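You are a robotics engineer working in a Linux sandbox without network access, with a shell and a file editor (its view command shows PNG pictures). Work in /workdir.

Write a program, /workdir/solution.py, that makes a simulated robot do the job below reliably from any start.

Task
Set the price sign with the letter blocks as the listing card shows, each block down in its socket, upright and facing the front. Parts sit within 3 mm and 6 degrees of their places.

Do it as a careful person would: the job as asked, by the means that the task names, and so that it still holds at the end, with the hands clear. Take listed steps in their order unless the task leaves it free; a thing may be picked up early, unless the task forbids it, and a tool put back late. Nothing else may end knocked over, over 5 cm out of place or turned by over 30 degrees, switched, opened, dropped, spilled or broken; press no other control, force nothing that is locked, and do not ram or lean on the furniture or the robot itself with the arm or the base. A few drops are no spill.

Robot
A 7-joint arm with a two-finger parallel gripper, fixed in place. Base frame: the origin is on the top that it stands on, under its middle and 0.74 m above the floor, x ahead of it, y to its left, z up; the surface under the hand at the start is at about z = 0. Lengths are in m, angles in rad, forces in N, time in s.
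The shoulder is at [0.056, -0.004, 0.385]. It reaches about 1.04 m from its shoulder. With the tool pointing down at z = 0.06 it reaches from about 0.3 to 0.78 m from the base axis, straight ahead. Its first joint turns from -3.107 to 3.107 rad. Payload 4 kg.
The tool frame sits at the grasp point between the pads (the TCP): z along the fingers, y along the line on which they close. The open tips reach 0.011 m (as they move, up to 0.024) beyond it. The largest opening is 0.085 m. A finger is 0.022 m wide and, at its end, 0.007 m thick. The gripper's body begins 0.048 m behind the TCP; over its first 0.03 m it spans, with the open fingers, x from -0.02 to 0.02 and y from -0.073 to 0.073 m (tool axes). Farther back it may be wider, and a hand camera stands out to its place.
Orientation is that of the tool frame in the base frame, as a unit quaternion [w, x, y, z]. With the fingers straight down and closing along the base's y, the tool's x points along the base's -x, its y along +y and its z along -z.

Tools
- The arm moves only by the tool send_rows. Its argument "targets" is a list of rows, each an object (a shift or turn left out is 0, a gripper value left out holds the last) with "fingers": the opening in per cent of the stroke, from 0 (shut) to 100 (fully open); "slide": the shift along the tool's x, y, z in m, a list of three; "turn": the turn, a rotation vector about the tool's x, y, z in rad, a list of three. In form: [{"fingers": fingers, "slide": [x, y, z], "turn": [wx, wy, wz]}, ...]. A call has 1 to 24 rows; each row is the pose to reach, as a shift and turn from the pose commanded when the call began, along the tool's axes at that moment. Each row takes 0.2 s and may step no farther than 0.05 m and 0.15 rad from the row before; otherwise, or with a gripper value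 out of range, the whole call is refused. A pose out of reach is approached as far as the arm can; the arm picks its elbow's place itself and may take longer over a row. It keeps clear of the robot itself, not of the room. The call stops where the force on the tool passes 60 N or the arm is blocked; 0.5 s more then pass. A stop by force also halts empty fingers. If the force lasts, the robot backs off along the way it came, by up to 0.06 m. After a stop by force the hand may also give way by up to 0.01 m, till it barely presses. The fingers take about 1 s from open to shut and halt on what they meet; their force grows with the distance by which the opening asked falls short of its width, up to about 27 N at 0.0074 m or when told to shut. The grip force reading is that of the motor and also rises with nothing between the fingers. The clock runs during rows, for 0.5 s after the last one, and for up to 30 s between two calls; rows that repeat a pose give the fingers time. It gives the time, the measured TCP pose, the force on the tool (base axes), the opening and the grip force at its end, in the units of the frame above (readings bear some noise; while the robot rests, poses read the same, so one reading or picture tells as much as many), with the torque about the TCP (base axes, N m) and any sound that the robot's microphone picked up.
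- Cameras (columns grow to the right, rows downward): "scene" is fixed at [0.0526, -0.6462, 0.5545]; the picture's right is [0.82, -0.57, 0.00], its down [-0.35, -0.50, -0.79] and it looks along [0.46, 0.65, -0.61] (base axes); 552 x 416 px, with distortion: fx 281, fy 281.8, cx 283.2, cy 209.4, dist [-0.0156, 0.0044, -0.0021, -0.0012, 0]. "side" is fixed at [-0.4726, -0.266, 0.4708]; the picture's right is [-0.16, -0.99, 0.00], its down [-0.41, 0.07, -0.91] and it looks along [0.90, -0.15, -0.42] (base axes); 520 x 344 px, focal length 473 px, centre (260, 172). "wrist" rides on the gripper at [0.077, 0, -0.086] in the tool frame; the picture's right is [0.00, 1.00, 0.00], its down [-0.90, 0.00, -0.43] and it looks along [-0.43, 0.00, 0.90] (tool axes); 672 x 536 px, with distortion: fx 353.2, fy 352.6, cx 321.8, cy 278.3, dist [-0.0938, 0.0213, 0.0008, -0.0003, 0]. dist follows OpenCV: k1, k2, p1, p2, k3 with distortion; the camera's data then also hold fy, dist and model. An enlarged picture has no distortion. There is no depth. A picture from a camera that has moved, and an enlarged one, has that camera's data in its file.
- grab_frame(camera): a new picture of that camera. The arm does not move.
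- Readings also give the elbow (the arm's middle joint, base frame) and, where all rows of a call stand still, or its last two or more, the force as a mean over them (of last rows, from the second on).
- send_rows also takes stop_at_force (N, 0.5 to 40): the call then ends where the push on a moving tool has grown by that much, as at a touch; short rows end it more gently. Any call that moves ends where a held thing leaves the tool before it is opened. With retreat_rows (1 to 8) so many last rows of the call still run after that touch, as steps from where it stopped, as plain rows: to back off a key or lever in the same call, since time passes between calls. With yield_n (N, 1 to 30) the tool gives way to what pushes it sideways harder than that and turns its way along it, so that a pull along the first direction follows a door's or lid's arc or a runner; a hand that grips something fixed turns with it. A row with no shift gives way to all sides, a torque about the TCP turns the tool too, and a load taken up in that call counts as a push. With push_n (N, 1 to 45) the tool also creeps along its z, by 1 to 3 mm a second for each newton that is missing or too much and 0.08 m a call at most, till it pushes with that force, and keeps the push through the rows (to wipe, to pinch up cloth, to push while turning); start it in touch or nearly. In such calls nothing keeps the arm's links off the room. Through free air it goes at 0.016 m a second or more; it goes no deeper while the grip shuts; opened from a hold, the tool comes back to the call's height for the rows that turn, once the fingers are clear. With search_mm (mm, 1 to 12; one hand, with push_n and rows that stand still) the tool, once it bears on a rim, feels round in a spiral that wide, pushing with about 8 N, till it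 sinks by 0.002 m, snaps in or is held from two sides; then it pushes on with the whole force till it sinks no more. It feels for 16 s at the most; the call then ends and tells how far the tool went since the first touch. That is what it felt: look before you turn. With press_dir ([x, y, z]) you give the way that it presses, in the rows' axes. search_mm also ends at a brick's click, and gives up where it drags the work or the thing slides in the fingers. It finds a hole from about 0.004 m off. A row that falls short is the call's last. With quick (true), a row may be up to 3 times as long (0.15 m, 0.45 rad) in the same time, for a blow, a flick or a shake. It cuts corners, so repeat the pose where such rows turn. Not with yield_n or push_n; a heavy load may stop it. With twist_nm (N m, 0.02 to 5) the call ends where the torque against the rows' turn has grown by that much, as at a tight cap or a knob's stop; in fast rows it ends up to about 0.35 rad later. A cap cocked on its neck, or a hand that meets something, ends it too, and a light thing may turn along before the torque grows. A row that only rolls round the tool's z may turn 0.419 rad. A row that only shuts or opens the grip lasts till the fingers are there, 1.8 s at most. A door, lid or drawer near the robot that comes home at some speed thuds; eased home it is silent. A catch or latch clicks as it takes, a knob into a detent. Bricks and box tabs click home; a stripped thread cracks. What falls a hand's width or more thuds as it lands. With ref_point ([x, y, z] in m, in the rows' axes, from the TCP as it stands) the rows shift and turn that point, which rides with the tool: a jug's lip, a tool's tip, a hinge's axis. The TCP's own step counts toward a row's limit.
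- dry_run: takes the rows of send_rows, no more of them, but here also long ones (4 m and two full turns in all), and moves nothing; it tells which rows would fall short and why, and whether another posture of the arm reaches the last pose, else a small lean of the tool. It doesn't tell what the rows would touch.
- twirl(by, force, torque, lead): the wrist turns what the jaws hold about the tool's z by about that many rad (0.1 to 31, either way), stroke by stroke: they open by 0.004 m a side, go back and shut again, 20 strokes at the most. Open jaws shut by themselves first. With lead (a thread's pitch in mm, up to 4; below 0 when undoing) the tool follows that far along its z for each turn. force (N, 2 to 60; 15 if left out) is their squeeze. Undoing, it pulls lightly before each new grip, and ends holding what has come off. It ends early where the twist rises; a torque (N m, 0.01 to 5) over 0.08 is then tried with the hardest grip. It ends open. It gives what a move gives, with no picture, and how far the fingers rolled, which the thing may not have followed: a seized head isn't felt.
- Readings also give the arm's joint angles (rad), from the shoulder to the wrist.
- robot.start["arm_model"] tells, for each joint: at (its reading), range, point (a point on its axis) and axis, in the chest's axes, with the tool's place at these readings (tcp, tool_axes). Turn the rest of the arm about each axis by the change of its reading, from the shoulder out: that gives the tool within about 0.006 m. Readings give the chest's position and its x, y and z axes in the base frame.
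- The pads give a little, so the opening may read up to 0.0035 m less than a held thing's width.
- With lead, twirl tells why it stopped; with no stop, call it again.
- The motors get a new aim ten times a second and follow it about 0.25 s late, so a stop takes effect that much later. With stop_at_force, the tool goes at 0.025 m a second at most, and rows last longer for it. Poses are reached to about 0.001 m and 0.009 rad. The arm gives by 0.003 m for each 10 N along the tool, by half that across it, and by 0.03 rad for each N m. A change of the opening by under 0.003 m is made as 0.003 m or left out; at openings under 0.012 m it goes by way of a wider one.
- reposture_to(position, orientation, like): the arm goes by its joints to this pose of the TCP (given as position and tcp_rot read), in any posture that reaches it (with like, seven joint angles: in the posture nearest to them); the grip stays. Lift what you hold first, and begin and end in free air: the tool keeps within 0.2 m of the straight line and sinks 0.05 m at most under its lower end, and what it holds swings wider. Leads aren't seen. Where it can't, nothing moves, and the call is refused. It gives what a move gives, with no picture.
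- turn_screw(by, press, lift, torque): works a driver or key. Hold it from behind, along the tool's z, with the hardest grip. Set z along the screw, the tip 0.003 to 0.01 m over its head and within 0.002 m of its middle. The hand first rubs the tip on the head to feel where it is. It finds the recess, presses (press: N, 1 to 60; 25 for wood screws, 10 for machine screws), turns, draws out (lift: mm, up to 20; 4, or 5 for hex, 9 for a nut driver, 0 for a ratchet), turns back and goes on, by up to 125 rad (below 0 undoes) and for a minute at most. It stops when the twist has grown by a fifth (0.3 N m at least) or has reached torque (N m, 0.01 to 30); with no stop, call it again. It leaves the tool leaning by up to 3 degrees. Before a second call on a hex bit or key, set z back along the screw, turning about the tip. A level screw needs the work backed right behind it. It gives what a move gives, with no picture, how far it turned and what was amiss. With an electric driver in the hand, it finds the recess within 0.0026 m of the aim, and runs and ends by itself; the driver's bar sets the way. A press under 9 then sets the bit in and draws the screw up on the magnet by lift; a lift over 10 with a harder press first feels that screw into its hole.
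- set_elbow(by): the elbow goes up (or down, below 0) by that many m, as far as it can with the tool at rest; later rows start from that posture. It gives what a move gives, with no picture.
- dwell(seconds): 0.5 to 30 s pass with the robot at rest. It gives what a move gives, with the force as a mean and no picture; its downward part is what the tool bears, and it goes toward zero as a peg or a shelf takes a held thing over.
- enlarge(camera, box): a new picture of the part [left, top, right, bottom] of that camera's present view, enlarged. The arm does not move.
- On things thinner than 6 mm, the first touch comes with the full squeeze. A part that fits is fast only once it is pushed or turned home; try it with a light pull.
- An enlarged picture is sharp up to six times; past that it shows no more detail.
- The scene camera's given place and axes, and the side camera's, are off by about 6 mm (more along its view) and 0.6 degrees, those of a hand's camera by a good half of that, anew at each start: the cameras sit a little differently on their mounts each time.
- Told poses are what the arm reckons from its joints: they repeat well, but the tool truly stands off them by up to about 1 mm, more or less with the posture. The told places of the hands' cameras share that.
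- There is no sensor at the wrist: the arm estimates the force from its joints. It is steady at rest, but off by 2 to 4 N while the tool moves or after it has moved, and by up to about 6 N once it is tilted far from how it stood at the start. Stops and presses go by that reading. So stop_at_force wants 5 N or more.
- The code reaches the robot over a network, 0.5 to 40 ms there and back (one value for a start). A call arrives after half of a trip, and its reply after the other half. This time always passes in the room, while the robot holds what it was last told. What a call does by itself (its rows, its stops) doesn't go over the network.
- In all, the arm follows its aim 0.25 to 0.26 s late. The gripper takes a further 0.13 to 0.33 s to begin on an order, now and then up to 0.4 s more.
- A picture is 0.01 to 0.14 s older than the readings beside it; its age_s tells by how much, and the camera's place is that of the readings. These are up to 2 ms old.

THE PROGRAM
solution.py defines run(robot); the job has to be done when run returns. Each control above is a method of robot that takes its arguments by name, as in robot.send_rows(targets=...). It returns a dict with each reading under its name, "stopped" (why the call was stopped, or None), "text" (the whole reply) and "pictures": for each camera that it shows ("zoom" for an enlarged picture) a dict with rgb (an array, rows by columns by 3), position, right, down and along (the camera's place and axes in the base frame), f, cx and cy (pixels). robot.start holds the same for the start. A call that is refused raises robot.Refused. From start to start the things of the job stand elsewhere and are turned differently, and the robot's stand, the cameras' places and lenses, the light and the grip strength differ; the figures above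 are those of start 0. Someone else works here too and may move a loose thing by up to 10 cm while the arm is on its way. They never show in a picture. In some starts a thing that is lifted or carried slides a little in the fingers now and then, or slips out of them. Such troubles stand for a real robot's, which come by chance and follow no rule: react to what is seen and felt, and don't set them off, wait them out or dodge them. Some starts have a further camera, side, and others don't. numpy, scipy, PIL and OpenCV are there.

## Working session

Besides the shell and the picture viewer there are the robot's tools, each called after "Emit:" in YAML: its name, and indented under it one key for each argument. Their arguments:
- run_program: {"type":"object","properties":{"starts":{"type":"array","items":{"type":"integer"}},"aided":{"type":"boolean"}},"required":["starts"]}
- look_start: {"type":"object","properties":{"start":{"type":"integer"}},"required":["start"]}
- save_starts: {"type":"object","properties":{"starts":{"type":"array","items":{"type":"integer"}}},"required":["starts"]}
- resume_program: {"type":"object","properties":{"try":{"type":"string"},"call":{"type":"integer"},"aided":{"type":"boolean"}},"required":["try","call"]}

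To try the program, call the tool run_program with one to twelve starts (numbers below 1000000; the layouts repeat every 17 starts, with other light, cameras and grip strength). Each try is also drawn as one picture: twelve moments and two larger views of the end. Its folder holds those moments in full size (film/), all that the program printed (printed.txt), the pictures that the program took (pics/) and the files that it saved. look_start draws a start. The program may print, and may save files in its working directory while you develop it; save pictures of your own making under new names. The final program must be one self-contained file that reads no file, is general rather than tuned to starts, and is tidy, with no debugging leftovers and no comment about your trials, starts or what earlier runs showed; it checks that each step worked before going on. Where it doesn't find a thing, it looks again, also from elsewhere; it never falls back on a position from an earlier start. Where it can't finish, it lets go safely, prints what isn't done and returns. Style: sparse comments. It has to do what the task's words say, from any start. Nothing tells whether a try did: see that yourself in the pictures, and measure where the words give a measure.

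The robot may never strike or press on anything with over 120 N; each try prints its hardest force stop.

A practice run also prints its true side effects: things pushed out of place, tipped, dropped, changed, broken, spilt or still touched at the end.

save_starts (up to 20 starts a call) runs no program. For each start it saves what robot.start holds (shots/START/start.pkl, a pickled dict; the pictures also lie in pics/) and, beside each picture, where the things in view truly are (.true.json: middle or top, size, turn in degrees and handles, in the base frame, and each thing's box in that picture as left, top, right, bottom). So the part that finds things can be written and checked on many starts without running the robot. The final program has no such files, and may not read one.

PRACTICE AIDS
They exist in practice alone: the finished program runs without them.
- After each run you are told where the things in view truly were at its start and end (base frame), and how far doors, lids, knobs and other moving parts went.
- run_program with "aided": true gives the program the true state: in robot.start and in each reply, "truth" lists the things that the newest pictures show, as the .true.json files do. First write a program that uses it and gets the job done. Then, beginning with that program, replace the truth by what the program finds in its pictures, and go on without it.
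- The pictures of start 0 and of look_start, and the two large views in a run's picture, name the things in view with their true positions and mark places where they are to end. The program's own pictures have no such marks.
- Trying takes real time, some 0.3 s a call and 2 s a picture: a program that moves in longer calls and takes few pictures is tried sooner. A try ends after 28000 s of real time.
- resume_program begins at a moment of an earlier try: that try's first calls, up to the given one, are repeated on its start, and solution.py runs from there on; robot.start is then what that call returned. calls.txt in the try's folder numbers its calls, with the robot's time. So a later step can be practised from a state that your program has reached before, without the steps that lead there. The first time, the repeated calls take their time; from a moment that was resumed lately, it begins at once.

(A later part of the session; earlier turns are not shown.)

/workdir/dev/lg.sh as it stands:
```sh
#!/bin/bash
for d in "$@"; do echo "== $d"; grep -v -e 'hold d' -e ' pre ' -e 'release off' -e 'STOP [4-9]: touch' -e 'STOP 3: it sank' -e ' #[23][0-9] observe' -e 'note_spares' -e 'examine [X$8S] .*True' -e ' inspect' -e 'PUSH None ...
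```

Emit:
run_program:
  starts: [32,33,35,37,38,39,40,41,42,43,45,68]
  aided: true

```text
start 32: the program ran to its end; ended at 370 s after 243 calls; force stops 0; side effects: none; picture: runs/018_start32/film.png
truly, at the start (base frame, m): price sign base middle [0.475, 0.017, 0.022], turned -9.0 degrees; letter j block middle [0.24, 0.02, 0.027], turned 7.0 degrees; letter a block middle [0.658, 0.017, 0.027], turned -8.0 degrees; letter c block middle [0.727, 0.072, 0.027], turned -96.0 degrees; letter k block middle [0.298, 0.085, 0.027], turned 4.0 degrees; letter e block middle [0.182, -0.045, 0.027], turned -87.0 degrees; letter t block middle [0.713, -0.052, 0.027], turned -7.0 degrees; letter x block middle [0.781, 0.003, 0.027], turned -8.0 degrees; letter s block middle [0.175, 0.078, 0.027], turned 1.0 degrees; dollar sign block middle [0.305, -0.038, 0.027], turned -88.0 degrees; digit one block middle [0.788, 0.064, 0.027], turned -98.0 degrees; digit eight block middle [0.651, -0.044, 0.027], turned -8.0 degrees; letter r block middle [0.302, 0.024, 0.027], turned -88.0 degrees; letter m block middle [0.243, -0.042, 0.027], turned 1.0 degrees; digit three block middle [0.72, 0.01, 0.027], turned 85.0 degrees; letter l block middle [0.774, -0.059, 0.027], turned -10.0 degrees
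truly, at the end (base frame, m): price sign base middle [0.475, 0.017, 0.022], turned -9.0 degrees; letter j block middle [0.407, 0.063, 0.051], turned -9.0 degrees; letter a block middle [0.437, 0.058, 0.051], turned -9.0 degrees; letter c block middle [0.466, 0.053, 0.051], turned -9.0 degrees; letter k block middle [0.496, 0.049, 0.051], turned -9.0 degrees; letter e block middle [0.525, 0.044, 0.051], turned -9.0 degrees; letter t block middle [0.555, 0.04, 0.051], turned -8.0 degrees; letter x block middle [0.396, -0.004, 0.029], turned -9.0 degrees; letter s block middle [0.426, -0.009, 0.029], turned -10.0 degrees; dollar sign block middle [0.485, -0.019, 0.029], turned -10.0 degrees; digit one block middle [0.515, -0.024, 0.029], turned -10.0 degrees; digit eight block middle [0.544, -0.027, 0.029], turned -9.0 degrees; letter r block middle [0.302, 0.024, 0.027], turned -88.0 degrees; letter d block middle [0.665, 0.079, 0.027], turned 81.0 degrees; letter m block middle [0.243, -0.042, 0.027], turned 1.0 degrees; first block board middle [0.24, 0.02, 0.004], turned 3.0 degrees
The sign is set as the card shows.

start 33: the simulator could not run this start; take another

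start 35: the program ran to its end; ended at 411 s after 258 calls; force stops 0; side effects: none; picture: runs/018_start35/film.png
truly, at the start (base frame, m): price sign base middle [0.484, -0.001, 0.022], turned 12.0 degrees; letter j block middle [0.235, 0.011, 0.027], turned -2.0 degrees; letter a block middle [0.653, 0.023, 0.027], turned -2.0 degrees; letter c block middle [0.715, 0.085, 0.027], turned -90.0 degrees; letter k block middle [0.303, 0.066, 0.027], turned -5.0 degrees; letter e block middle [0.167, -0.044, 0.027], turned -96.0 degrees; letter t block middle [0.715, -0.039, 0.027], turned 0.0 degrees; letter x block middle [0.777, 0.023, 0.027], turned -1.0 degrees; letter s block middle [0.18, 0.079, 0.027], turned -8.0 degrees; dollar sign block middle [0.29, -0.057, 0.027], turned -97.0 degrees; digit one block middle [0.777, 0.085, 0.027], turned -91.0 degrees; digit eight block middle [0.653, -0.039, 0.027], turned -2.0 degrees; letter d block middle [0.653, 0.085, 0.027], turned 88.0 degrees; listing card middle [0.529, 0.291, 0.133], turned -3.0 degrees; digit three block middle [0.715, 0.023, 0.027], turned 92.0 degrees; second block board middle [0.715, 0.023, 0.004], turned 0.0 degrees
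truly, at the end (base frame, m): price sign base middle [0.484, -0.001, 0.022], turned 12.0 degrees; letter j block middle [0.403, 0.016, 0.051], turned 12.0 degrees; letter a block middle [0.433, 0.023, 0.051], turned 12.0 degrees; letter c block middle [0.462, 0.029, 0.051], turned 13.0 degrees; letter k block middle [0.491, 0.036, 0.051], turned 12.0 degrees; letter e block middle [0.521, 0.042, 0.051], turned 12.0 degrees; letter t block middle [0.55, 0.048, 0.051], turned 11.0 degrees; letter x block middle [0.418, -0.05, 0.029], turned 12.0 degrees; letter s block middle [0.447, -0.043, 0.029], turned 12.0 degrees; dollar sign block middle [0.506, -0.031, 0.029], turned 12.0 degrees; digit one block middle [0.535, -0.025, 0.029], turned 12.0 degrees; digit eight block middle [0.564, -0.018, 0.029], turned 12.0 degrees; letter r block middle [0.297, 0.004, 0.027], turned -98.0 degrees; letter d block middle [0.653, 0.085, 0.027], turned 88.0 degrees; digit three block middle [0.715, 0.023, 0.027], turned 92.0 degrees; second block board middle [0.715, 0.023, 0.004], turned 0.0 degrees
The sign is set as the card shows.

start 37: the program ran to its end; ended at 404 s after 263 calls; force stops 0; side effects: none; picture: runs/018_start37/film.png
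truly, at the start (base frame, m): price sign base middle [0.484, -0.02, 0.022], turned 9.0 degrees; letter j block middle [0.245, 0.023, 0.027], turned 4.0 degrees; letter a block middle [0.664, 0.02, 0.027], turned -2.0 degrees; letter c block middle [0.726, 0.081, 0.027], turned -90.0 degrees; letter k block middle [0.307, 0.085, 0.027], turned 1.0 degrees; letter e block middle [0.183, -0.039, 0.027], turned -90.0 degrees; letter t block middle [0.725, -0.043, 0.027], turned 0.0 degrees; letter x block middle [0.788, 0.019, 0.027], turned -2.0 degrees; letter s block middle [0.183, 0.085, 0.027], turned -2.0 degrees; dollar sign block middle [0.307, -0.039, 0.027], turned -91.0 degrees; digit one block middle [0.788, 0.081, 0.027], turned -92.0 degrees; digit eight block middle [0.663, -0.042, 0.027], turned -2.0 degrees; listing card middle [0.493, 0.293, 0.133], turned -9.0 degrees; digit five block middle [0.245, 0.085, 0.027], turned -3.0 degrees; letter r block middle [0.307, 0.023, 0.027], turned -92.0 degrees; letter d block middle [0.664, 0.082, 0.027], turned 88.0 degrees
truly, at the end (base frame, m): price sign base middle [0.484, -0.02, 0.022], turned 9.0 degrees; letter j block middle [0.405, 0.001, 0.051], turned 9.0 degrees; letter a block middle [0.434, 0.006, 0.051], turned 10.0 degrees; letter c block middle [0.463, 0.011, 0.051], turned 10.0 degrees; letter k block middle [0.493, 0.017, 0.051], turned 9.0 degrees; letter e block middle [0.522, 0.021, 0.051], turned 10.0 degrees; letter t block middle [0.552, 0.025, 0.051], turned 9.0 degrees; letter x block middle [0.416, -0.066, 0.029], turned 10.0 degrees; letter s block middle [0.445, -0.06, 0.029], turned 9.0 degrees; dollar sign block middle [0.504, -0.051, 0.029], turned 9.0 degrees; digit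 one block middle [0.534, -0.046, 0.029], turned 9.0 degrees; digit eight block middle [0.564, -0.042, 0.029], turned 9.0 degrees; letter r block middle [0.307, 0.023, 0.027], turned -92.0 degrees; letter d block middle [0.664, 0.082, 0.027], turned 88.0 degrees; letter m block middle [0.245, -0.039, 0.027], turned -2.0 degrees; digit three block middle [0.726, 0.019, 0.027], turned 92.0 degrees
Looking again: the block is not between the fingers.
Looking again: the block is no longer where it was.
The sign is set as the card shows.

start 38: the program ran to its end; ended at 381 s after 250 calls; force stops 0; side effects: none; picture: runs/018_start38/film.png
truly, at the start (base frame, m): price sign base middle [0.474, -0.04, 0.022], turned 2.0 degrees; letter j block middle [0.233, 0.025, 0.027], turned 6.0 degrees; letter a block middle [0.66, 0.008, 0.027], turned 0.0 degrees; letter c block middle [0.72, 0.072, 0.027], turned -88.0 degrees; letter k block middle [0.293, 0.089, 0.027], turned 3.0 degrees; letter e block middle [0.174, -0.04, 0.027], turned -88.0 degrees; letter t block middle [0.724, -0.051, 0.027], turned 2.0 degrees; letter x block middle [0.784, 0.013, 0.027], turned 1.0 degrees; letter s block middle [0.169, 0.084, 0.027], turned 0.0 degrees; dollar sign block middle [0.298, -0.035, 0.027], turned -89.0 degrees; digit one block middle [0.782, 0.075, 0.027], turned -89.0 degrees; digit eight block middle [0.662, -0.054, 0.027], turned 0.0 degrees
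truly, at the end (base frame, m): price sign base middle [0.473, -0.039, 0.022], turned 2.0 degrees; letter j block middle [0.398, -0.007, 0.051], turned 2.0 degrees; letter a block middle [0.428, -0.006, 0.051], turned 2.0 degrees; letter c block middle [0.457, -0.005, 0.051], turned 1.0 degrees; letter k block middle [0.488, -0.005, 0.051], turned 2.0 degrees; letter e block middle [0.518, -0.004, 0.051], turned 2.0 degrees; letter t block middle [0.547, -0.003, 0.051], turned 2.0 degrees; letter x block middle [0.4, -0.076, 0.029], turned 2.0 degrees; letter s block middle [0.43, -0.075, 0.029], turned 2.0 degrees; dollar sign block middle [0.49, -0.073, 0.029], turned 3.0 degrees; digit one block middle [0.52, -0.072, 0.029], turned 2.0 degrees; digit eight block middle [0.55, -0.071, 0.029], turned 2.0 degrees; letter r block middle [0.295, 0.027, 0.027], turned -89.0 degrees; letter d block middle [0.658, 0.07, 0.027], turned 90.0 degrees; letter m block middle [0.236, -0.037, 0.027], turned 0.0 degrees; digit three block middle [0.722, 0.011, 0.027], turned 94.0 degrees
The sign is set as the card shows.

start 39: the program ran to its end; ended at 390 s after 256 calls; force stops 0; side effects: none; picture: runs/018_start39/film.png
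truly, at the start (base frame, m): price sign base middle [0.473, 0.005, 0.022], turned 6.0 degrees; letter j block middle [0.234, 0.023, 0.027], turned 1.0 degrees; letter a block middle [0.662, 0.025, 0.027], turned -2.0 degrees; letter c block middle [0.725, 0.087, 0.027], turned -90.0 degrees; letter k block middle [0.299, 0.082, 0.027], turned -1.0 degrees; letter e block middle [0.17, -0.037, 0.027], turned -93.0 degrees; letter t block middle [0.724, -0.037, 0.027], turned 0.0 degrees; letter x block middle [0.786, 0.024, 0.027], turned -2.0 degrees; letter s block middle [0.175, 0.087, 0.027], turned -4.0 degrees; dollar sign block middle [0.294, -0.042, 0.027], turned -94.0 degrees; digit one block middle [0.787, 0.086, 0.027], turned -92.0 degrees; digit eight block middle [0.662, -0.037, 0.027], turned -2.0 degrees; digit three block middle [0.724, 0.025, 0.027], turned 92.0 degrees; letter d block middle [0.663, 0.087, 0.027], turned 88.0 degrees; second block board middle [0.724, 0.025, 0.004], turned 0.0 degrees; letter l block middle [0.786, -0.038, 0.027], turned -4.0 degrees
truly, at the end (base frame, m): price sign base middle [0.473, 0.005, 0.022], turned 6.0 degrees; letter j block middle [0.395, 0.032, 0.051], turned 6.0 degrees; letter a block middle [0.426, 0.035, 0.051], turned 6.0 degrees; letter c block middle [0.455, 0.037, 0.051], turned 5.0 degrees; letter k block middle [0.486, 0.041, 0.051], turned 6.0 degrees; letter e block middle [0.515, 0.044, 0.051], turned 6.0 degrees; letter t block middle [0.545, 0.046, 0.051], turned 5.0 degrees; letter x block middle [0.402, -0.036, 0.029], turned 6.0 degrees; letter s block middle [0.431, -0.033, 0.029], turned 6.0 degrees; dollar sign block middle [0.492, -0.027, 0.029], turned 6.0 degrees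; digit one block middle [0.522, -0.024, 0.029], turned 6.0 degrees; digit eight block middle [0.551, -0.022, 0.029], turned 5.0 degrees; letter r block middle [0.296, 0.02, 0.027], turned -94.0 degrees; letter d block middle [0.663, 0.087, 0.027], turned 88.0 degrees; letter m block middle [0.232, -0.039, 0.027], turned -5.0 degrees; digit three block middle [0.724, 0.025, 0.027], turned 92.0 degrees
The sign is set as the card shows.

start 40: the program ran to its end; ended at 423 s after 276 calls; force stops 0; side effects: none; picture: runs/018_start40/film.png
truly, at the start (base frame, m): price sign base middle [0.48, 0.022, 0.022], turned 0.0 degrees; letter j block middle [0.241, 0.031, 0.027], turned 5.0 degrees; letter a block middle [0.662, 0.004, 0.027], turned 4.0 degrees; letter c block middle [0.718, 0.072, 0.027], turned -84.0 degrees; letter k block middle [0.302, 0.094, 0.027], turned 2.0 degrees; letter e block middle [0.18, -0.032, 0.027], turned -90.0 degrees; letter t block middle [0.73, -0.051, 0.027], turned 6.0 degrees; letter x block middle [0.786, 0.016, 0.027], turned 4.0 degrees; letter s block middle [0.178, 0.092, 0.027], turned -1.0 degrees; dollar sign block middle [0.304, -0.03, 0.027], turned -90.0 degrees; digit one block middle [0.78, 0.078, 0.027], turned -86.0 degrees; digit eight block middle [0.668, -0.057, 0.027], turned 4.0 degrees; listing card middle [0.47, 0.297, 0.133], turned 1.0 degrees; digit five block middle [0.24, 0.093, 0.027], turned -2.0 degrees; letter r block middle [0.303, 0.032, 0.027], turned -91.0 degrees
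truly, at the end (base frame, m): price sign base middle [0.48, 0.022, 0.022], turned 0.0 degrees; letter j block middle [0.405, 0.055, 0.051], turned 0.0 degrees; letter a block middle [0.435, 0.055, 0.051], turned 1.0 degrees; letter c block middle [0.465, 0.056, 0.051], turned 1.0 degrees; letter k block middle [0.495, 0.055, 0.051], turned 0.0 degrees; letter e block middle [0.525, 0.056, 0.051], turned 1.0 degrees; letter t block middle [0.555, 0.056, 0.051], turned 1.0 degrees; letter x block middle [0.406, -0.013, 0.029], turned 1.0 degrees; letter s block middle [0.436, -0.013, 0.029], turned 0.0 degrees; dollar sign block middle [0.496, -0.012, 0.029], turned 0.0 degrees; digit one block middle [0.525, -0.012, 0.029], turned 1.0 degrees; digit eight block middle [0.556, -0.012, 0.029], turned 1.0 degrees; letter r block middle [0.303, 0.032, 0.027], turned -91.0 degrees; letter d block middle [0.656, 0.066, 0.027], turned 94.0 degrees; letter m block middle [0.242, -0.031, 0.027], turned -1.0 degrees; digit three block middle [0.724, 0.01, 0.027], turned 98.0 degrees
Looking again: the arm stopped on its way (stopped in row 6: the held thing left the tool; the commanded pose is now the measured one).
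The sign is set as the card shows.

start 41: the program ran to its end; ended at 364 s after 245 calls; force stops 0; side effects: none; picture: runs/018_start41/film.png
truly, at the start (base frame, m): price sign base middle [0.472, -0.011, 0.022], turned -9.0 degrees; letter j block middle [0.231, 0.007, 0.027], turned 8.0 degrees; letter a block middle [0.668, 0.021, 0.027], turned 1.0 degrees; letter c block middle [0.726, 0.086, 0.027], turned -87.0 degrees; letter k block middle [0.288, 0.074, 0.027], turned 6.0 degrees; letter e block middle [0.174, -0.06, 0.027], turned -86.0 degrees; letter t block middle [0.733, -0.038, 0.027], turned 3.0 degrees; letter x block middle [0.792, 0.028, 0.027], turned 2.0 degrees; letter s block middle [0.165, 0.064, 0.027], turned 3.0 degrees; dollar sign block middle [0.298, -0.05, 0.027], turned -87.0 degrees; digit one block middle [0.788, 0.089, 0.027], turned -88.0 degrees; digit eight block middle [0.671, -0.041, 0.027], turned 1.0 degrees; letter m block middle [0.236, -0.055, 0.027], turned 2.0 degrees
truly, at the end (base frame, m): price sign base middle [0.472, -0.011, 0.022], turned -9.0 degrees; letter j block middle [0.404, 0.034, 0.051], turned -9.0 degrees; letter a block middle [0.433, 0.029, 0.051], turned -10.0 degrees; letter c block middle [0.463, 0.025, 0.051], turned -8.0 degrees; letter k block middle [0.492, 0.021, 0.051], turned -8.0 degrees; letter e block middle [0.522, 0.016, 0.051], turned -9.0 degrees; letter t block middle [0.552, 0.012, 0.051], turned -9.0 degrees; letter x block middle [0.394, -0.033, 0.029], turned -9.0 degrees; letter s block middle [0.423, -0.038, 0.029], turned -9.0 degrees; dollar sign block middle [0.482, -0.047, 0.029], turned -9.0 degrees; digit one block middle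 [0.512, -0.051, 0.029], turned -9.0 degrees; digit eight block middle [0.541, -0.055, 0.029], turned -9.0 degrees; letter r block middle [0.293, 0.012, 0.027], turned -87.0 degrees; letter m block middle [0.236, -0.055, 0.027], turned 2.0 degrees; letter d block middle [0.664, 0.083, 0.027], turned 91.0 degrees; first block board middle [0.231, 0.007, 0.004], turned 4.0 degrees
The sign is set as the card shows.

start 42: the program ran to its end; ended at 538 s after 332 calls; force stops 0; side effects: none; picture: runs/018_start42/film.png
truly, at the start (base frame, m): price sign base middle [0.478, -0.032, 0.022], turned -14.0 degrees; letter j block middle [0.237, 0.012, 0.027], turned -1.0 degrees; letter a block middle [0.655, 0.001, 0.027], turned -5.0 degrees; letter c block middle [0.72, 0.06, 0.027], turned -93.0 degrees; letter k block middle [0.304, 0.068, 0.027], turned -4.0 degrees; letter e block middle [0.169, -0.043, 0.027], turned -96.0 degrees; letter t block middle [0.713, -0.064, 0.027], turned -3.0 degrees; letter x block middle [0.778, -0.006, 0.027], turned -5.0 degrees; letter s block middle [0.181, 0.08, 0.027], turned -7.0 degrees; dollar sign block middle [0.293, -0.055, 0.027], turned -96.0 degrees; digit one block middle [0.782, 0.056, 0.027], turned -95.0 degrees; digit eight block middle [0.651, -0.06, 0.027], turned -5.0 degrees; digit three block middle [0.717, -0.002, 0.027], turned 89.0 degrees; letter d block middle [0.658, 0.063, 0.027], turned 85.0 degrees; letter r block middle [0.299, 0.007, 0.027], turned -97.0 degrees; letter l block middle [0.775, -0.068, 0.027], turned -7.0 degrees
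truly, at the end (base frame, m): price sign base middle [0.478, -0.032, 0.022], turned -14.0 degrees; letter j block middle [0.413, 0.019, 0.051], turned -15.0 degrees; letter a block middle [0.442, 0.013, 0.051], turned -14.0 degrees; letter c block middle [0.472, 0.005, 0.051], turned -14.0 degrees; letter k block middle [0.501, -0.003, 0.051], turned -14.0 degrees; letter e block middle [0.53, -0.01, 0.051], turned -14.0 degrees; letter t block middle [0.559, -0.017, 0.051], turned -14.0 degrees; letter x block middle [0.397, -0.047, 0.029], turned -14.0 degrees; letter s block middle [0.426, -0.053, 0.029], turned -14.0 degrees; dollar sign block middle [0.484, -0.068, 0.029], turned -14.0 degrees; digit one block middle [0.514, -0.075, 0.029], turned -14.0 degrees; digit eight block middle [0.542, -0.083, 0.029], turned -14.0 degrees; letter r block middle [0.299, 0.007, 0.027], turned -97.0 degrees; letter d block middle [0.658, 0.063, 0.027], turned 85.0 degrees; letter m block middle [0.231, -0.049, 0.027], turned -7.0 degrees; digit three block middle [0.717, -0.002, 0.027], turned 89.0 degrees
Looking again: the arm stopped on its way (stopped in row 1: the held thing left the tool; the commanded pose is now the measured one).
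Looking again: the arm stopped on its way (stopped in row 4: the held thing left the tool; the commanded pose is now the measured one).
The sign is set as the card shows.

start 43: the program ran to its end; ended at 485 s after 311 calls; force stops 0; side effects: none; picture: runs/018_start43/film.png
truly, at the start (base frame, m): price sign base middle [0.491, -0.041, 0.022], turned -3.0 degrees; letter j block middle [0.231, 0.014, 0.027], turned 4.0 degrees; letter a block middle [0.663, 0.012, 0.027], turned -5.0 degrees; letter c block middle [0.729, 0.07, 0.027], turned -93.0 degrees; letter k block middle [0.293, 0.076, 0.027], turned 1.0 degrees; letter e block middle [0.169, -0.048, 0.027], turned -90.0 degrees; letter t block middle [0.721, -0.054, 0.027], turned -3.0 degrees; letter x block middle [0.787, 0.004, 0.027], turned -5.0 degrees; letter s block middle [0.169, 0.076, 0.027], turned -2.0 degrees; dollar sign block middle [0.293, -0.048, 0.027], turned -91.0 degrees; digit one block middle [0.791, 0.066, 0.027], turned -95.0 degrees; digit eight block middle [0.659, -0.05, 0.027], turned -5.0 degrees; digit three block middle [0.725, 0.008, 0.027], turned 89.0 degrees; letter l block middle [0.783, -0.057, 0.027], turned -7.0 degrees; letter r block middle [0.293, 0.014, 0.027], turned -91.0 degrees; second block board middle [0.725, 0.008, 0.004], turned -4.0 degrees
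truly, at the end (base frame, m): price sign base middle [0.491, -0.041, 0.022], turned -3.0 degrees; letter j block middle [0.418, -0.003, 0.051], turned -3.0 degrees; letter a block middle [0.448, -0.004, 0.051], turned -3.0 degrees; letter c block middle [0.478, -0.006, 0.051], turned -3.0 degrees; letter k block middle [0.508, -0.008, 0.051], turned -3.0 degrees; letter e block middle [0.538, -0.009, 0.051], turned -3.0 degrees; letter t block middle [0.568, -0.011, 0.051], turned -3.0 degrees; letter x block middle [0.414, -0.071, 0.029], turned -3.0 degrees; letter s block middle [0.444, -0.072, 0.029], turned -3.0 degrees; dollar sign block middle [0.504, -0.076, 0.029], turned -3.0 degrees; digit one block middle [0.534, -0.077, 0.029], turned -3.0 degrees; digit eight block middle [0.564, -0.079, 0.029], turned -4.0 degrees; letter r block middle [0.293, 0.014, 0.027], turned -91.0 degrees; letter d block middle [0.667, 0.074, 0.027], turned 85.0 degrees; digit three block middle [0.725, 0.008, 0.027], turned 89.0 degrees; letter m block middle [0.231, -0.048, 0.027], turned -2.0 degrees
Looking again: the block is no longer where it was.
Looking again: the arm stopped on its way (stopped in row 17: the held thing left the tool; the commanded pose is now the measured one).
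The sign is set as the card shows.

start 45: the program ran to its end; ended at 376 s after 246 calls; force stops 0; side effects: none; picture: runs/018_start45/film.png
truly, at the start (base frame, m): price sign base middle [0.483, -0.036, 0.022], turned -6.0 degrees; letter j block middle [0.239, 0.018, 0.027], turned 5.0 degrees; letter a block middle [0.653, 0.018, 0.027], turned 3.0 degrees; letter c block middle [0.71, 0.085, 0.027], turned -85.0 degrees; letter k block middle [0.299, 0.081, 0.027], turned 3.0 degrees; letter e block middle [0.178, -0.046, 0.027], turned -89.0 degrees; letter t block middle [0.72, -0.039, 0.027], turned 5.0 degrees; letter x block middle [0.777, 0.028, 0.027], turned 3.0 degrees; letter s block middle [0.175, 0.078, 0.027], turned -1.0 degrees; dollar sign block middle [0.302, -0.043, 0.027], turned -90.0 degrees; digit one block middle [0.772, 0.09, 0.027], turned -87.0 degrees; digit eight block middle [0.658, -0.044, 0.027], turned 3.0 degrees; listing card middle [0.511, 0.316, 0.133], turned 3.0 degrees; letter d block middle [0.648, 0.08, 0.027], turned 93.0 degrees; digit three block middle [0.715, 0.023, 0.027], turned 97.0 degrees; second block board middle [0.715, 0.023, 0.004], turned 5.0 degrees
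truly, at the end (base frame, m): price sign base middle [0.483, -0.036, 0.022], turned -6.0 degrees; letter j block middle [0.412, 0.006, 0.051], turned -6.0 degrees; letter a block middle [0.442, 0.002, 0.051], turned -6.0 degrees; letter c block middle [0.472, -0.001, 0.051], turned -6.0 degrees; letter k block middle [0.502, -0.005, 0.051], turned -6.0 degrees; letter e block middle [0.532, -0.008, 0.051], turned -6.0 degrees; letter t block middle [0.561, -0.011, 0.051], turned -6.0 degrees; letter x block middle [0.405, -0.063, 0.029], turned -6.0 degrees; letter s block middle [0.435, -0.066, 0.029], turned -6.0 degrees; dollar sign block middle [0.495, -0.072, 0.029], turned -6.0 degrees; digit one block middle [0.524, -0.075, 0.029], turned -6.0 degrees; digit eight block middle [0.555, -0.079, 0.029], turned -6.0 degrees; letter r block middle [0.301, 0.019, 0.027], turned -90.0 degrees; letter d block middle [0.648, 0.08, 0.027], turned 93.0 degrees; letter m block middle [0.24, -0.044, 0.027], turned -1.0 degrees; digit three block middle [0.715, 0.023, 0.027], turned 97.0 degrees
The sign is set as the card shows.

start 68: the simulator could not run this start; take another
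```

```bash
cd /workdir && W=170 dev/lg.sh $(cd runs; ls -d 018_*); grep -h "release off" runs/018_*/log.txt | sed 's/.*off \[//; s/\]//' | awk -F, '{x=$1<0?-$1:$1;y=$2<0?-$2:$2; if(x>mx)mx=x; if(y>my)my=y; if($3>mz)mz=$3; n++} END{print n,mx,my,mz}'; grep -c "PUSH None" runs/018_*/log.txt
```

```text
== 018_start32
  75.4 #43 observe [182.0, -45.9, 27.0] gone [] new ?~(204,-43,27)0.00
 136.4 #80 observe [239.8, 20.2, 27.0] gone [('?', [204.2, -43.3, 27.0])] new 
 156.3 #95 observe [406.5, 62.4, 51.2] gone [] new ?~(432,60,63)0.00
 369.9 #243 END real 458
== 018_start35
 175.7 #100 STOP 3: touch F [0.9, -1.4, 2.9] [411.9, 18.8, 84.6]
 186.5 #104 PUSH 4 [409.8, 17.2, 72.6] [-1.2, -2.2, 1.1]
 403.2 #252 PUSH 4 [550.0, 48.1, 77.2] [-3.4, -0.7, 2.2]
 410.6 #258 END real 502
== 018_start37
  88.6 #50 STUCK step the block is not between the fingers
  94.3 #54 observe [787.1, 80.4, 27.0] gone [('1', [787.1, 80.4, 27.0])] new 1(758,89,27)1.00
  94.3 #54 STUCK step the block is no longer where it was
 162.5 #93 PUSH 4 [519.1, 32.8, 77.7] [0.7, 0.8, 1.0]
 404.4 #263 END real 493
== 018_start38
 156.1 #95 PUSH 4 [403.1, -6.7, 75.9] [0.6, 0.6, 0.4]
 192.8 #117 PUSH 4 [435.5, -74.7, 52.7] [0.6, 1.2, 0.6]
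 381.2 #250 END real 475
== 018_start39
 170.6 #101 PUSH 4 [401.7, 32.9, 75.0] [-0.6, -0.4, 1.1]
 390.1 #256 END real 485
== 018_start40
 172.2 #106 STOP 6: the held thing left the tool F [-0.2, -0.9, -0.9] [199.0, 90.2, 121.0]
 172.2 #106 STUCK step the arm stopped on its way (stopped in row 6: the held thing left the tool; the commanded pose is now the measured one)
 173.6 #107 comb ([199.0, 90.0], True)
 178.8 #110 observe [199.0, 90.2, 48.0] gone [] new S~(189,91,27)1.00
 423.4 #276 END real 511
== 018_start41
 330.6 #220 STOP 3: touch F [-1.9, -1.7, 0.3] [495.6, 20.3, 84.5]
 364.0 #245 END real 455
== 018_start42
 176.2 #106 STOP 1: the held thing left the tool F [-0.8, -0.6, -1.0] [186.2, 89.2, 131.6]
 176.2 #106 STUCK step the arm stopped on its way (stopped in row 1: the held thing left the tool; the commanded pose is now the measured one)
 177.5 #107 comb ([186.0, 89.0], True)
 181.3 #109 JOINTS [-1.075, 0.562, -1.695, 2.379, 0.517, 0.963, 1.597]
 181.3 #110 observe [186.2, 89.2, 48.0] gone [] new S_(190,127,20)0.99
 195.1 #116 observe [186.2, 89.2, 48.0] gone [('S', [190.1, 127.3, 20.0])] new 
 203.2 #120   leaning [189.1, 123.0, 16.7] tilt 74 ('letter s block', [0.1, 1.0, -1.3], 107)
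 223.1 #125 pick S to [444, -168, 12] LYING c4.08 tilt 24>8 roll 16>9 w24
 256.1 #143 pick S to [359, -177, 19] up c3.33 tilt 38>52 roll 6>108 w24
 294.9 #166 STOP 4: the held thing left the tool F [0.2, -1.6, 0.1] [397.2, -106.5, 131.0]
 294.9 #166 STUCK step the arm stopped on its way (stopped in row 4: the held thing left the tool; the commanded pose is now the measured one)
 296.2 #167 comb ([397.0, -106.0], True)
 298.5 #170 observe [397.2, -106.5, 48.0] gone [] new S~(375,-151,19)1.00
 538.2 #332 END real 604
== 018_start43
  87.4 #49 observe [789.9, 65.8, 27.0] gone [('1', [789.9, 65.8, 27.0])] new ?~(769,44,27)0.00
  87.4 #49 STUCK step the block is no longer where it was
  87.4 #49 comb ([790.0, 66.0], True)
 119.5 #67 STOP 17: the held thing left the tool F [0.2, 0.0, 1.2] [524.5, -0.1, 131.4]
 119.5 #67 STUCK step the arm stopped on its way (stopped in row 17: the held thing left the tool; the commanded pose is now the measured one)
 120.8 #68 comb ([524.0, -0.0], True)
 124.0 #71 observe [524.5, -0.1, 48.0] gone [] new ?~(527,-14,63)0.00
 127.9 #74 observe [524.5, -0.1, 48.0] gone [('?', [527.8, -14.3, 62.9])] new ?~(535,-14,63)0.00
 135.3 #78 observe [524.5, -0.1, 48.0] gone [('?', [534.0, -14.6, 63.2])] new E_(534,-16,56)0.99
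 149.9 #82 pick E to [484, -182, 19] up c3.58 tilt 37>52 roll -1>100 w24
 184.5 #98 JOINTS [-1.136, 1.108, -0.021, 1.845, -1.145, 0.967, 2.911]
 484.9 #311 END real 553
== 018_start45
 375.8 #246 END real 469
113 3  3.3  6.5
runs/018_start32/log.txt:2
runs/018_start35/log.txt:6
runs/018_start37/log.txt:5
runs/018_start38/log.txt:6
runs/018_start39/log.txt:7
runs/018_start40/log.txt:1
runs/018_start41/log.txt:4
runs/018_start42/log.txt:1
runs/018_start43/log.txt:3
runs/018_start45/log.txt:2
```

```bash
cd /workdir && cat src/b_view.py
```

```text
# ---------------------------------------------------------------- pictures

class View:
    """A picture with its camera; `mount` is the shared correction of the hand camera's place."""

    def __init__(self, picture, mount=None, hand=None):
        self.picture = picture
        self.told = pose(picture["position"], np.stack([picture[k] for k in ("right", "down", "along")], 1))
        self.mount = np.eye(4) if mount is None else mount
        self.hand = NOTHING if hand is None else hand
        self.size = np.array(picture["rgb"].shape[1::-1])
        self.levels = {0: np.log(picture["rgb"].astype(np.float32) + 12)}

    @property
    def camera(self):
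        return self.told @ self.mount

    @property
    def eye(self):
        return self.camera[:3, 3]

    def project(self, points):
        camera, p = self.camera, self.picture
        local = (np.asarray(points) - camera[:3, 3]) @ camera[:3, :3]
        depth = np.maximum(local[..., 2], 1e-4)
        x, y = np.clip(local[..., 0] / depth, -9, 9), np.clip(local[..., 1] / depth, -9, 9)
        if p.get("dist") is not None:
            k1, k2, p1, p2, k3 = p["dist"]
            r2 = np.minimum(x * x + y * y, 3)
            k = 1 + r2 * (k1 + r2 * (k2 + r2 * k3))
            x, y = (x * k + 2 * p1 * x * y + p2 * (r2 + 2 * x * x),
                    y * k + p1 * (r2 + 2 * y * y) + 2 * p2 * x * y)
        return np.stack([p["cx"] + p["f"] * x, p["cy"] + p.get("fy", p["f"]) * y], -1)

    def pixel(self, point):
        """The size of a pixel at that point."""
        camera = self.camera
        return max((point - camera[:3, 3]) @ camera[:3, 2], 0.02) / self.picture["f"]

    def within(self, points, margin=3):
        at = self.project(points)
        return ((at >= margin) & (at < self.size - 1 - margin)).all(-1)

    def sees(self, points, blockers):
        eye = self.eye
        return (self.within(points) & ~hidden(eye, points, self.hand, 0.0008)
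                & ~hidden(eye, points, blockers, -0.0004))

    def sample(self, points, blur=0.0):
        """Log colours at a 2-D grid of points, blurred by about that many pixels."""
        level = round(blur * 2) / 2 if blur < 2 else round(blur)
        if level not in self.levels:
            self.levels[level] = cv2.GaussianBlur(self.levels[0], (0, 0), level)
        at = self.project(points).astype(np.float32)
        return cv2.remap(self.levels[level], at[..., 0], at[..., 1], cv2.INTER_LINEAR,
                         borderMode=cv2.BORDER_REPLICATE)


def grid(T, half_x, half_y, step):
    """Points on the x-y plane of T, laid out like a picture seen from its +z."""
    nx, ny = int(round(half_x / step)), int(round(half_y / step))
    x, y = np.meshgrid(np.arange(-nx, nx + 1) * step, np.arange(ny, -ny - 1, -1) * step)
    return T[:3, 3] + x[..., None] * T[:3, 0] + y[..., None] * T[:3, 1]


def white_of(view):
    """The colour cast, from the bright half of the picture that is near to grey."""
    colours = view.levels[0][::4, ::4].reshape(-1, 3)
    light = colours.mean(1)
    tint = colours - light[:, None]
    plain = (np.ptp(tint, axis=1) < 0.35) & (light > np.median(light) - 0.1)
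    return np.median(tint[plain], 0) if plain.mean() > 0.03 else np.zeros(3)


def is_wood(colours, white, least):
    r, g, b = np.moveaxis(colours - white, -1, 0)
    return (r - b > least) & (r - g > least / 3) & (g - b > least / 3)


def is_green(colours, white):
    r, g, b = np.moveaxis(colours - white, -1, 0)
    return (g - r > 0.12) & (g - b > -0.04)


def patches(view, test, centre, half, step):
    """Areas of a colour on a level plane, largest first: area, pose and half sizes of the bounding rectangle."""
    points = grid(pose(centre), half, half, step)
    mask = test(view.sample(points, 0.5), white_of(view)) & view.within(points, 0)
    mask = cv2.morphologyEx(mask.astype(np.uint8), cv2.MORPH_OPEN, np.ones((3, 3)))
    size = int(0.012 / step) | 1
    mask = cv2.morphologyEx(mask, cv2.MORPH_CLOSE, np.ones((size, size)))
    found = []
    for outline in cv2.findContours(mask, cv2.RETR_EXTERNAL, cv2.CHAIN_APPROX_SIMPLE)[0]:
        x, y = outline[:, 0].T
        (cx, cy), (w, h), angle = cv2.minAreaRect((points[y, x, :2] * 1000).astype(np.float32))
        if w < h:
            w, h, angle = h, w, angle + 90
        found.append((cv2.contourArea(outline) * step ** 2,
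                      pose([cx / 1000, cy / 1000, 0], turn(UP * np.radians(angle))), np.array([w, h]) / 2000))
    return sorted(found, key=lambda f: -f[0])


# ---------------------------------------------------------------- fitting models to edges

def along(starts, ends, count):
    t = np.linspace(0.14, 0.86, count)[None, :, None]
    points = starts[:, None] * (1 - t) + ends[:, None] * t
    return points.reshape(-1, 3), np.repeat(unit(ends - starts), count, 0)


def outline(centre, half_x, half_y):
    corners = centre + np.array([[-1, -1, 0], [1, -1, 0], [1, 1, 0], [-1, 1, 0]]) * [half_x, half_y, 0]
    return corners, np.roll(corners, -1, 0)


def block_edges(T, eye):
    local = carry(inv(T), eye)
    facing = (np.abs(local) - BLOCK) / norm(local) > 0.045
    starts, ends = [], []
    for k in range(3):
        i, j = (k + 1) % 3, (k + 2) % 3
        for si, sj in itertools.product((-1, 1), repeat=2):
            shown = int(facing[i] and si * local[i] > 0) + int(facing[j] and sj * local[j] > 0)
            if not shown:
                continue
            out, axis = np.zeros(3), np.eye(3)[k]
            out[[i, j]] = si, sj
            middle = out * (BLOCK - BLOCK_ROUNDING)
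            normal = unit(out if shown == 2 else np.cross(middle - local, axis))
            middle = middle + normal * np.sign(normal @ out) * BLOCK_ROUNDING
            starts.append(middle - axis * BLOCK[k])
            ends.append(middle + axis * BLOCK[k])
    points, ways = along(np.reshape(starts, (-1, 3)), np.reshape(ends, (-1, 3)), 7)
    return carry(T, points), ways @ T[:3, :3].T, np.zeros(len(points))


def sign_edges(filled=()):
    """The edge model of the sign and the blocks in it: points, directions, and 1 where the left side is darker."""
    parts = [(*along(*outline(socket_mouth(s), RIM, RIM), 5), np.ones(20)) for s in SOCKETS if s not in filled]
    for row, sides in (("back", [1, 2, 3]), ("front", [0, 1, 3])):
        starts, ends = outline(np.array([0, ROW_Y[row], ROW_TOP[row]]), SIGN[0] - 0.0002, SIGN[1] / 2 - 0.0002)
        for k in sides:
            count = 14 if k % 2 else 44
            parts.append((*along(starts[[k]], ends[[k]], count), np.zeros(count)))
    seats = [seat(np.eye(4), s) for s in filled]
    solid = joined([SIGN_BOXES, *map(block_box, seats)])

    def edges(T, eye):
        eye = carry(inv(T), eye)
        points, ways, dark = map(np.concatenate, zip(*parts, *(block_edges(S, eye) for S in seats)))
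        shown = ~hidden(eye, points, solid, -0.0008)
        return carry(T, points[shown]), ways[shown] @ T[:3, :3].T, dark[shown]
    return edges


def match_edges(view, model, T, reach, blockers):
    """For each visible model point: the point, its normal, the offset of the picture's edge and its contrast."""
    points, ways, dark = model(T, view.eye)
    shown = view.sees(points, blockers)
    points, ways, dark = points[shown], ways[shown], dark[shown]
    normals = unit(np.cross(ways, points - view.eye))
    if not len(points):
        return points, normals, np.zeros(0), np.zeros(0)
    pixel = view.pixel(points.mean(0))
    step = max(reach / 14, pixel / 2)
    count = max(int(round(reach / step)), 3) + 2
    steps = np.arange(-count, count + 1) * step
    lines = points[:, None] + normals[:, None] * steps[:, None]
    profile = sum(view.sample(lines + ways[:, None] * t, max(0.8 * step / pixel, 0.5))
                  for t in (-0.0012, -0.0004, 0.0004, 0.0012)) / 4
    jump = profile[:, 3:] + profile[:, 2:-1] - profile[:, 1:-2] - profile[:, :-3]
    contrast = np.where(dark[:, None] > 0, -jump.mean(2), np.sqrt((jump ** 2).mean(2))) / 2
    at = (steps[1:-2] + steps[2:-1]) / 2
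    left, mid, right = contrast[:, :-2], contrast[:, 1:-1], contrast[:, 2:]
    peaks = np.where((mid >= left) & (mid > right), np.maximum(mid, 0), 0)
    best = (np.sqrt(np.minimum(peaks, 0.4)) * np.exp(-(at[1:-1] / (reach + pixel)) ** 2)).argmax(1)
    left, mid, right, peak = (v[np.arange(len(best)), best] for v in (left, mid, right, peaks))
    fine = np.clip(0.5 * (left - right) / np.minimum(left - 2 * mid + right, -1e-6), -0.5, 0.5)
    return points, normals, at[1:-1][best] + fine * step, peak


def robust_solve(J, offsets, contrast, scale, prior, expected):
    weight = np.clip(contrast / 0.06, 0, 1) ** 2 / scale ** 2 / 4
    step = np.zeros(J.shape[1])
    for width in (4, 2, 1, 1):
        w = weight / (1 + ((offsets - J @ step) / (width * scale)) ** 2) ** 2
        step = np.linalg.solve(J.T @ (J * w[:, None]) + np.diag(prior ** -2.0),
                               J.T @ (w * offsets) + expected * prior ** -2.0)
    return step


def nudged(T, step):
    return pose(T[:3, 3] + step[:3], turn(step[3:]) @ T[:3, :3])


LEVEL = np.array([0.02, 0.02, 1e-6, 1e-6, 1e-6, 0.5])
LEVEL_ANY_HEIGHT = np.array([0.02, 0.02, 0.01, 1e-6, 1e-6, 0.5])
NEARLY_STILL = np.array([0.002, 0.002, 0.001, 1e-6, 1e-6, 0.02])
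FREE = np.array([0.02, 0.02, 0.02, 0.5, 0.5, 0.5])


def fit(views, model, T, reaches, blockers, freedom=LEVEL, axes=np.eye(3)):
    """Moves a model onto the pictures' edges. `freedom` is how far it may shift along and turn about `axes`.

    Gives the pose, the share of its visible edges that were found, and their number."""
    moved = np.zeros(6)
    for reach in reaches:
        points, normals, offsets, contrast = (
            np.concatenate(v) for v in zip(*(match_edges(view, model, T, reach, blockers) for view in views)))
        if len(points) < 10:
            return T, 0.0, len(points)
        J = np.hstack([normals @ axes, np.cross(points - T[:3, 3], normals) @ axes])
        step = robust_solve(J, offsets, contrast, max(reach / 4, 0.0002), freedom, -moved)
        moved += step
        T = nudged(T, np.concatenate([axes @ step[:3], axes @ step[3:]]))
    tolerance = max(0.0007, 1.2 * max(view.pixel(T[:3, 3]) for view in views))
    return T, np.mean((np.abs(offsets - J @ step) < tolerance) & (contrast > 0.02)), len(points)


def calibrate(views, seen, model, sign, mount):
    """From where each view has seen the sign, solves for its pose and, in place, for the hand camera's mount."""
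    prior = np.concatenate([LEVEL, [0.01] * 3, [0.01] * 3])
    for reach, scale in ((0.002, 0.01), (0.003, 0.001), (0.002, 0.0007), (0.001, 0.0005), (0.001, 0.0005)):
        rows, offsets, contrast = [], [], []
        for view, T in zip(views, seen):
            points, normals, offset, strength = match_edges(view, model, T, reach, NOTHING)
            axes = view.camera[:3, :3]
            rows.append(np.hstack([normals, np.cross(points - sign[:3, 3], normals),
                                   -normals @ axes, -np.cross(points - view.eye, normals) @ axes]))
            offsets.append(offset + (normals * (points - carry(sign @ inv(T), points))).sum(1))
            contrast.append(strength)
        expected = np.concatenate([np.zeros(6), -mount[:3, 3], -turn_vector(mount[:3, :3])])
        step = robust_solve(*map(np.concatenate, (rows, offsets, contrast)), scale, prior, expected)
        sign = nudged(sign, step[:6])
        seen = [sign] * len(views)
        mount[:] = mount @ pose(step[6:9], turn(step[9:]))
    return sign
```

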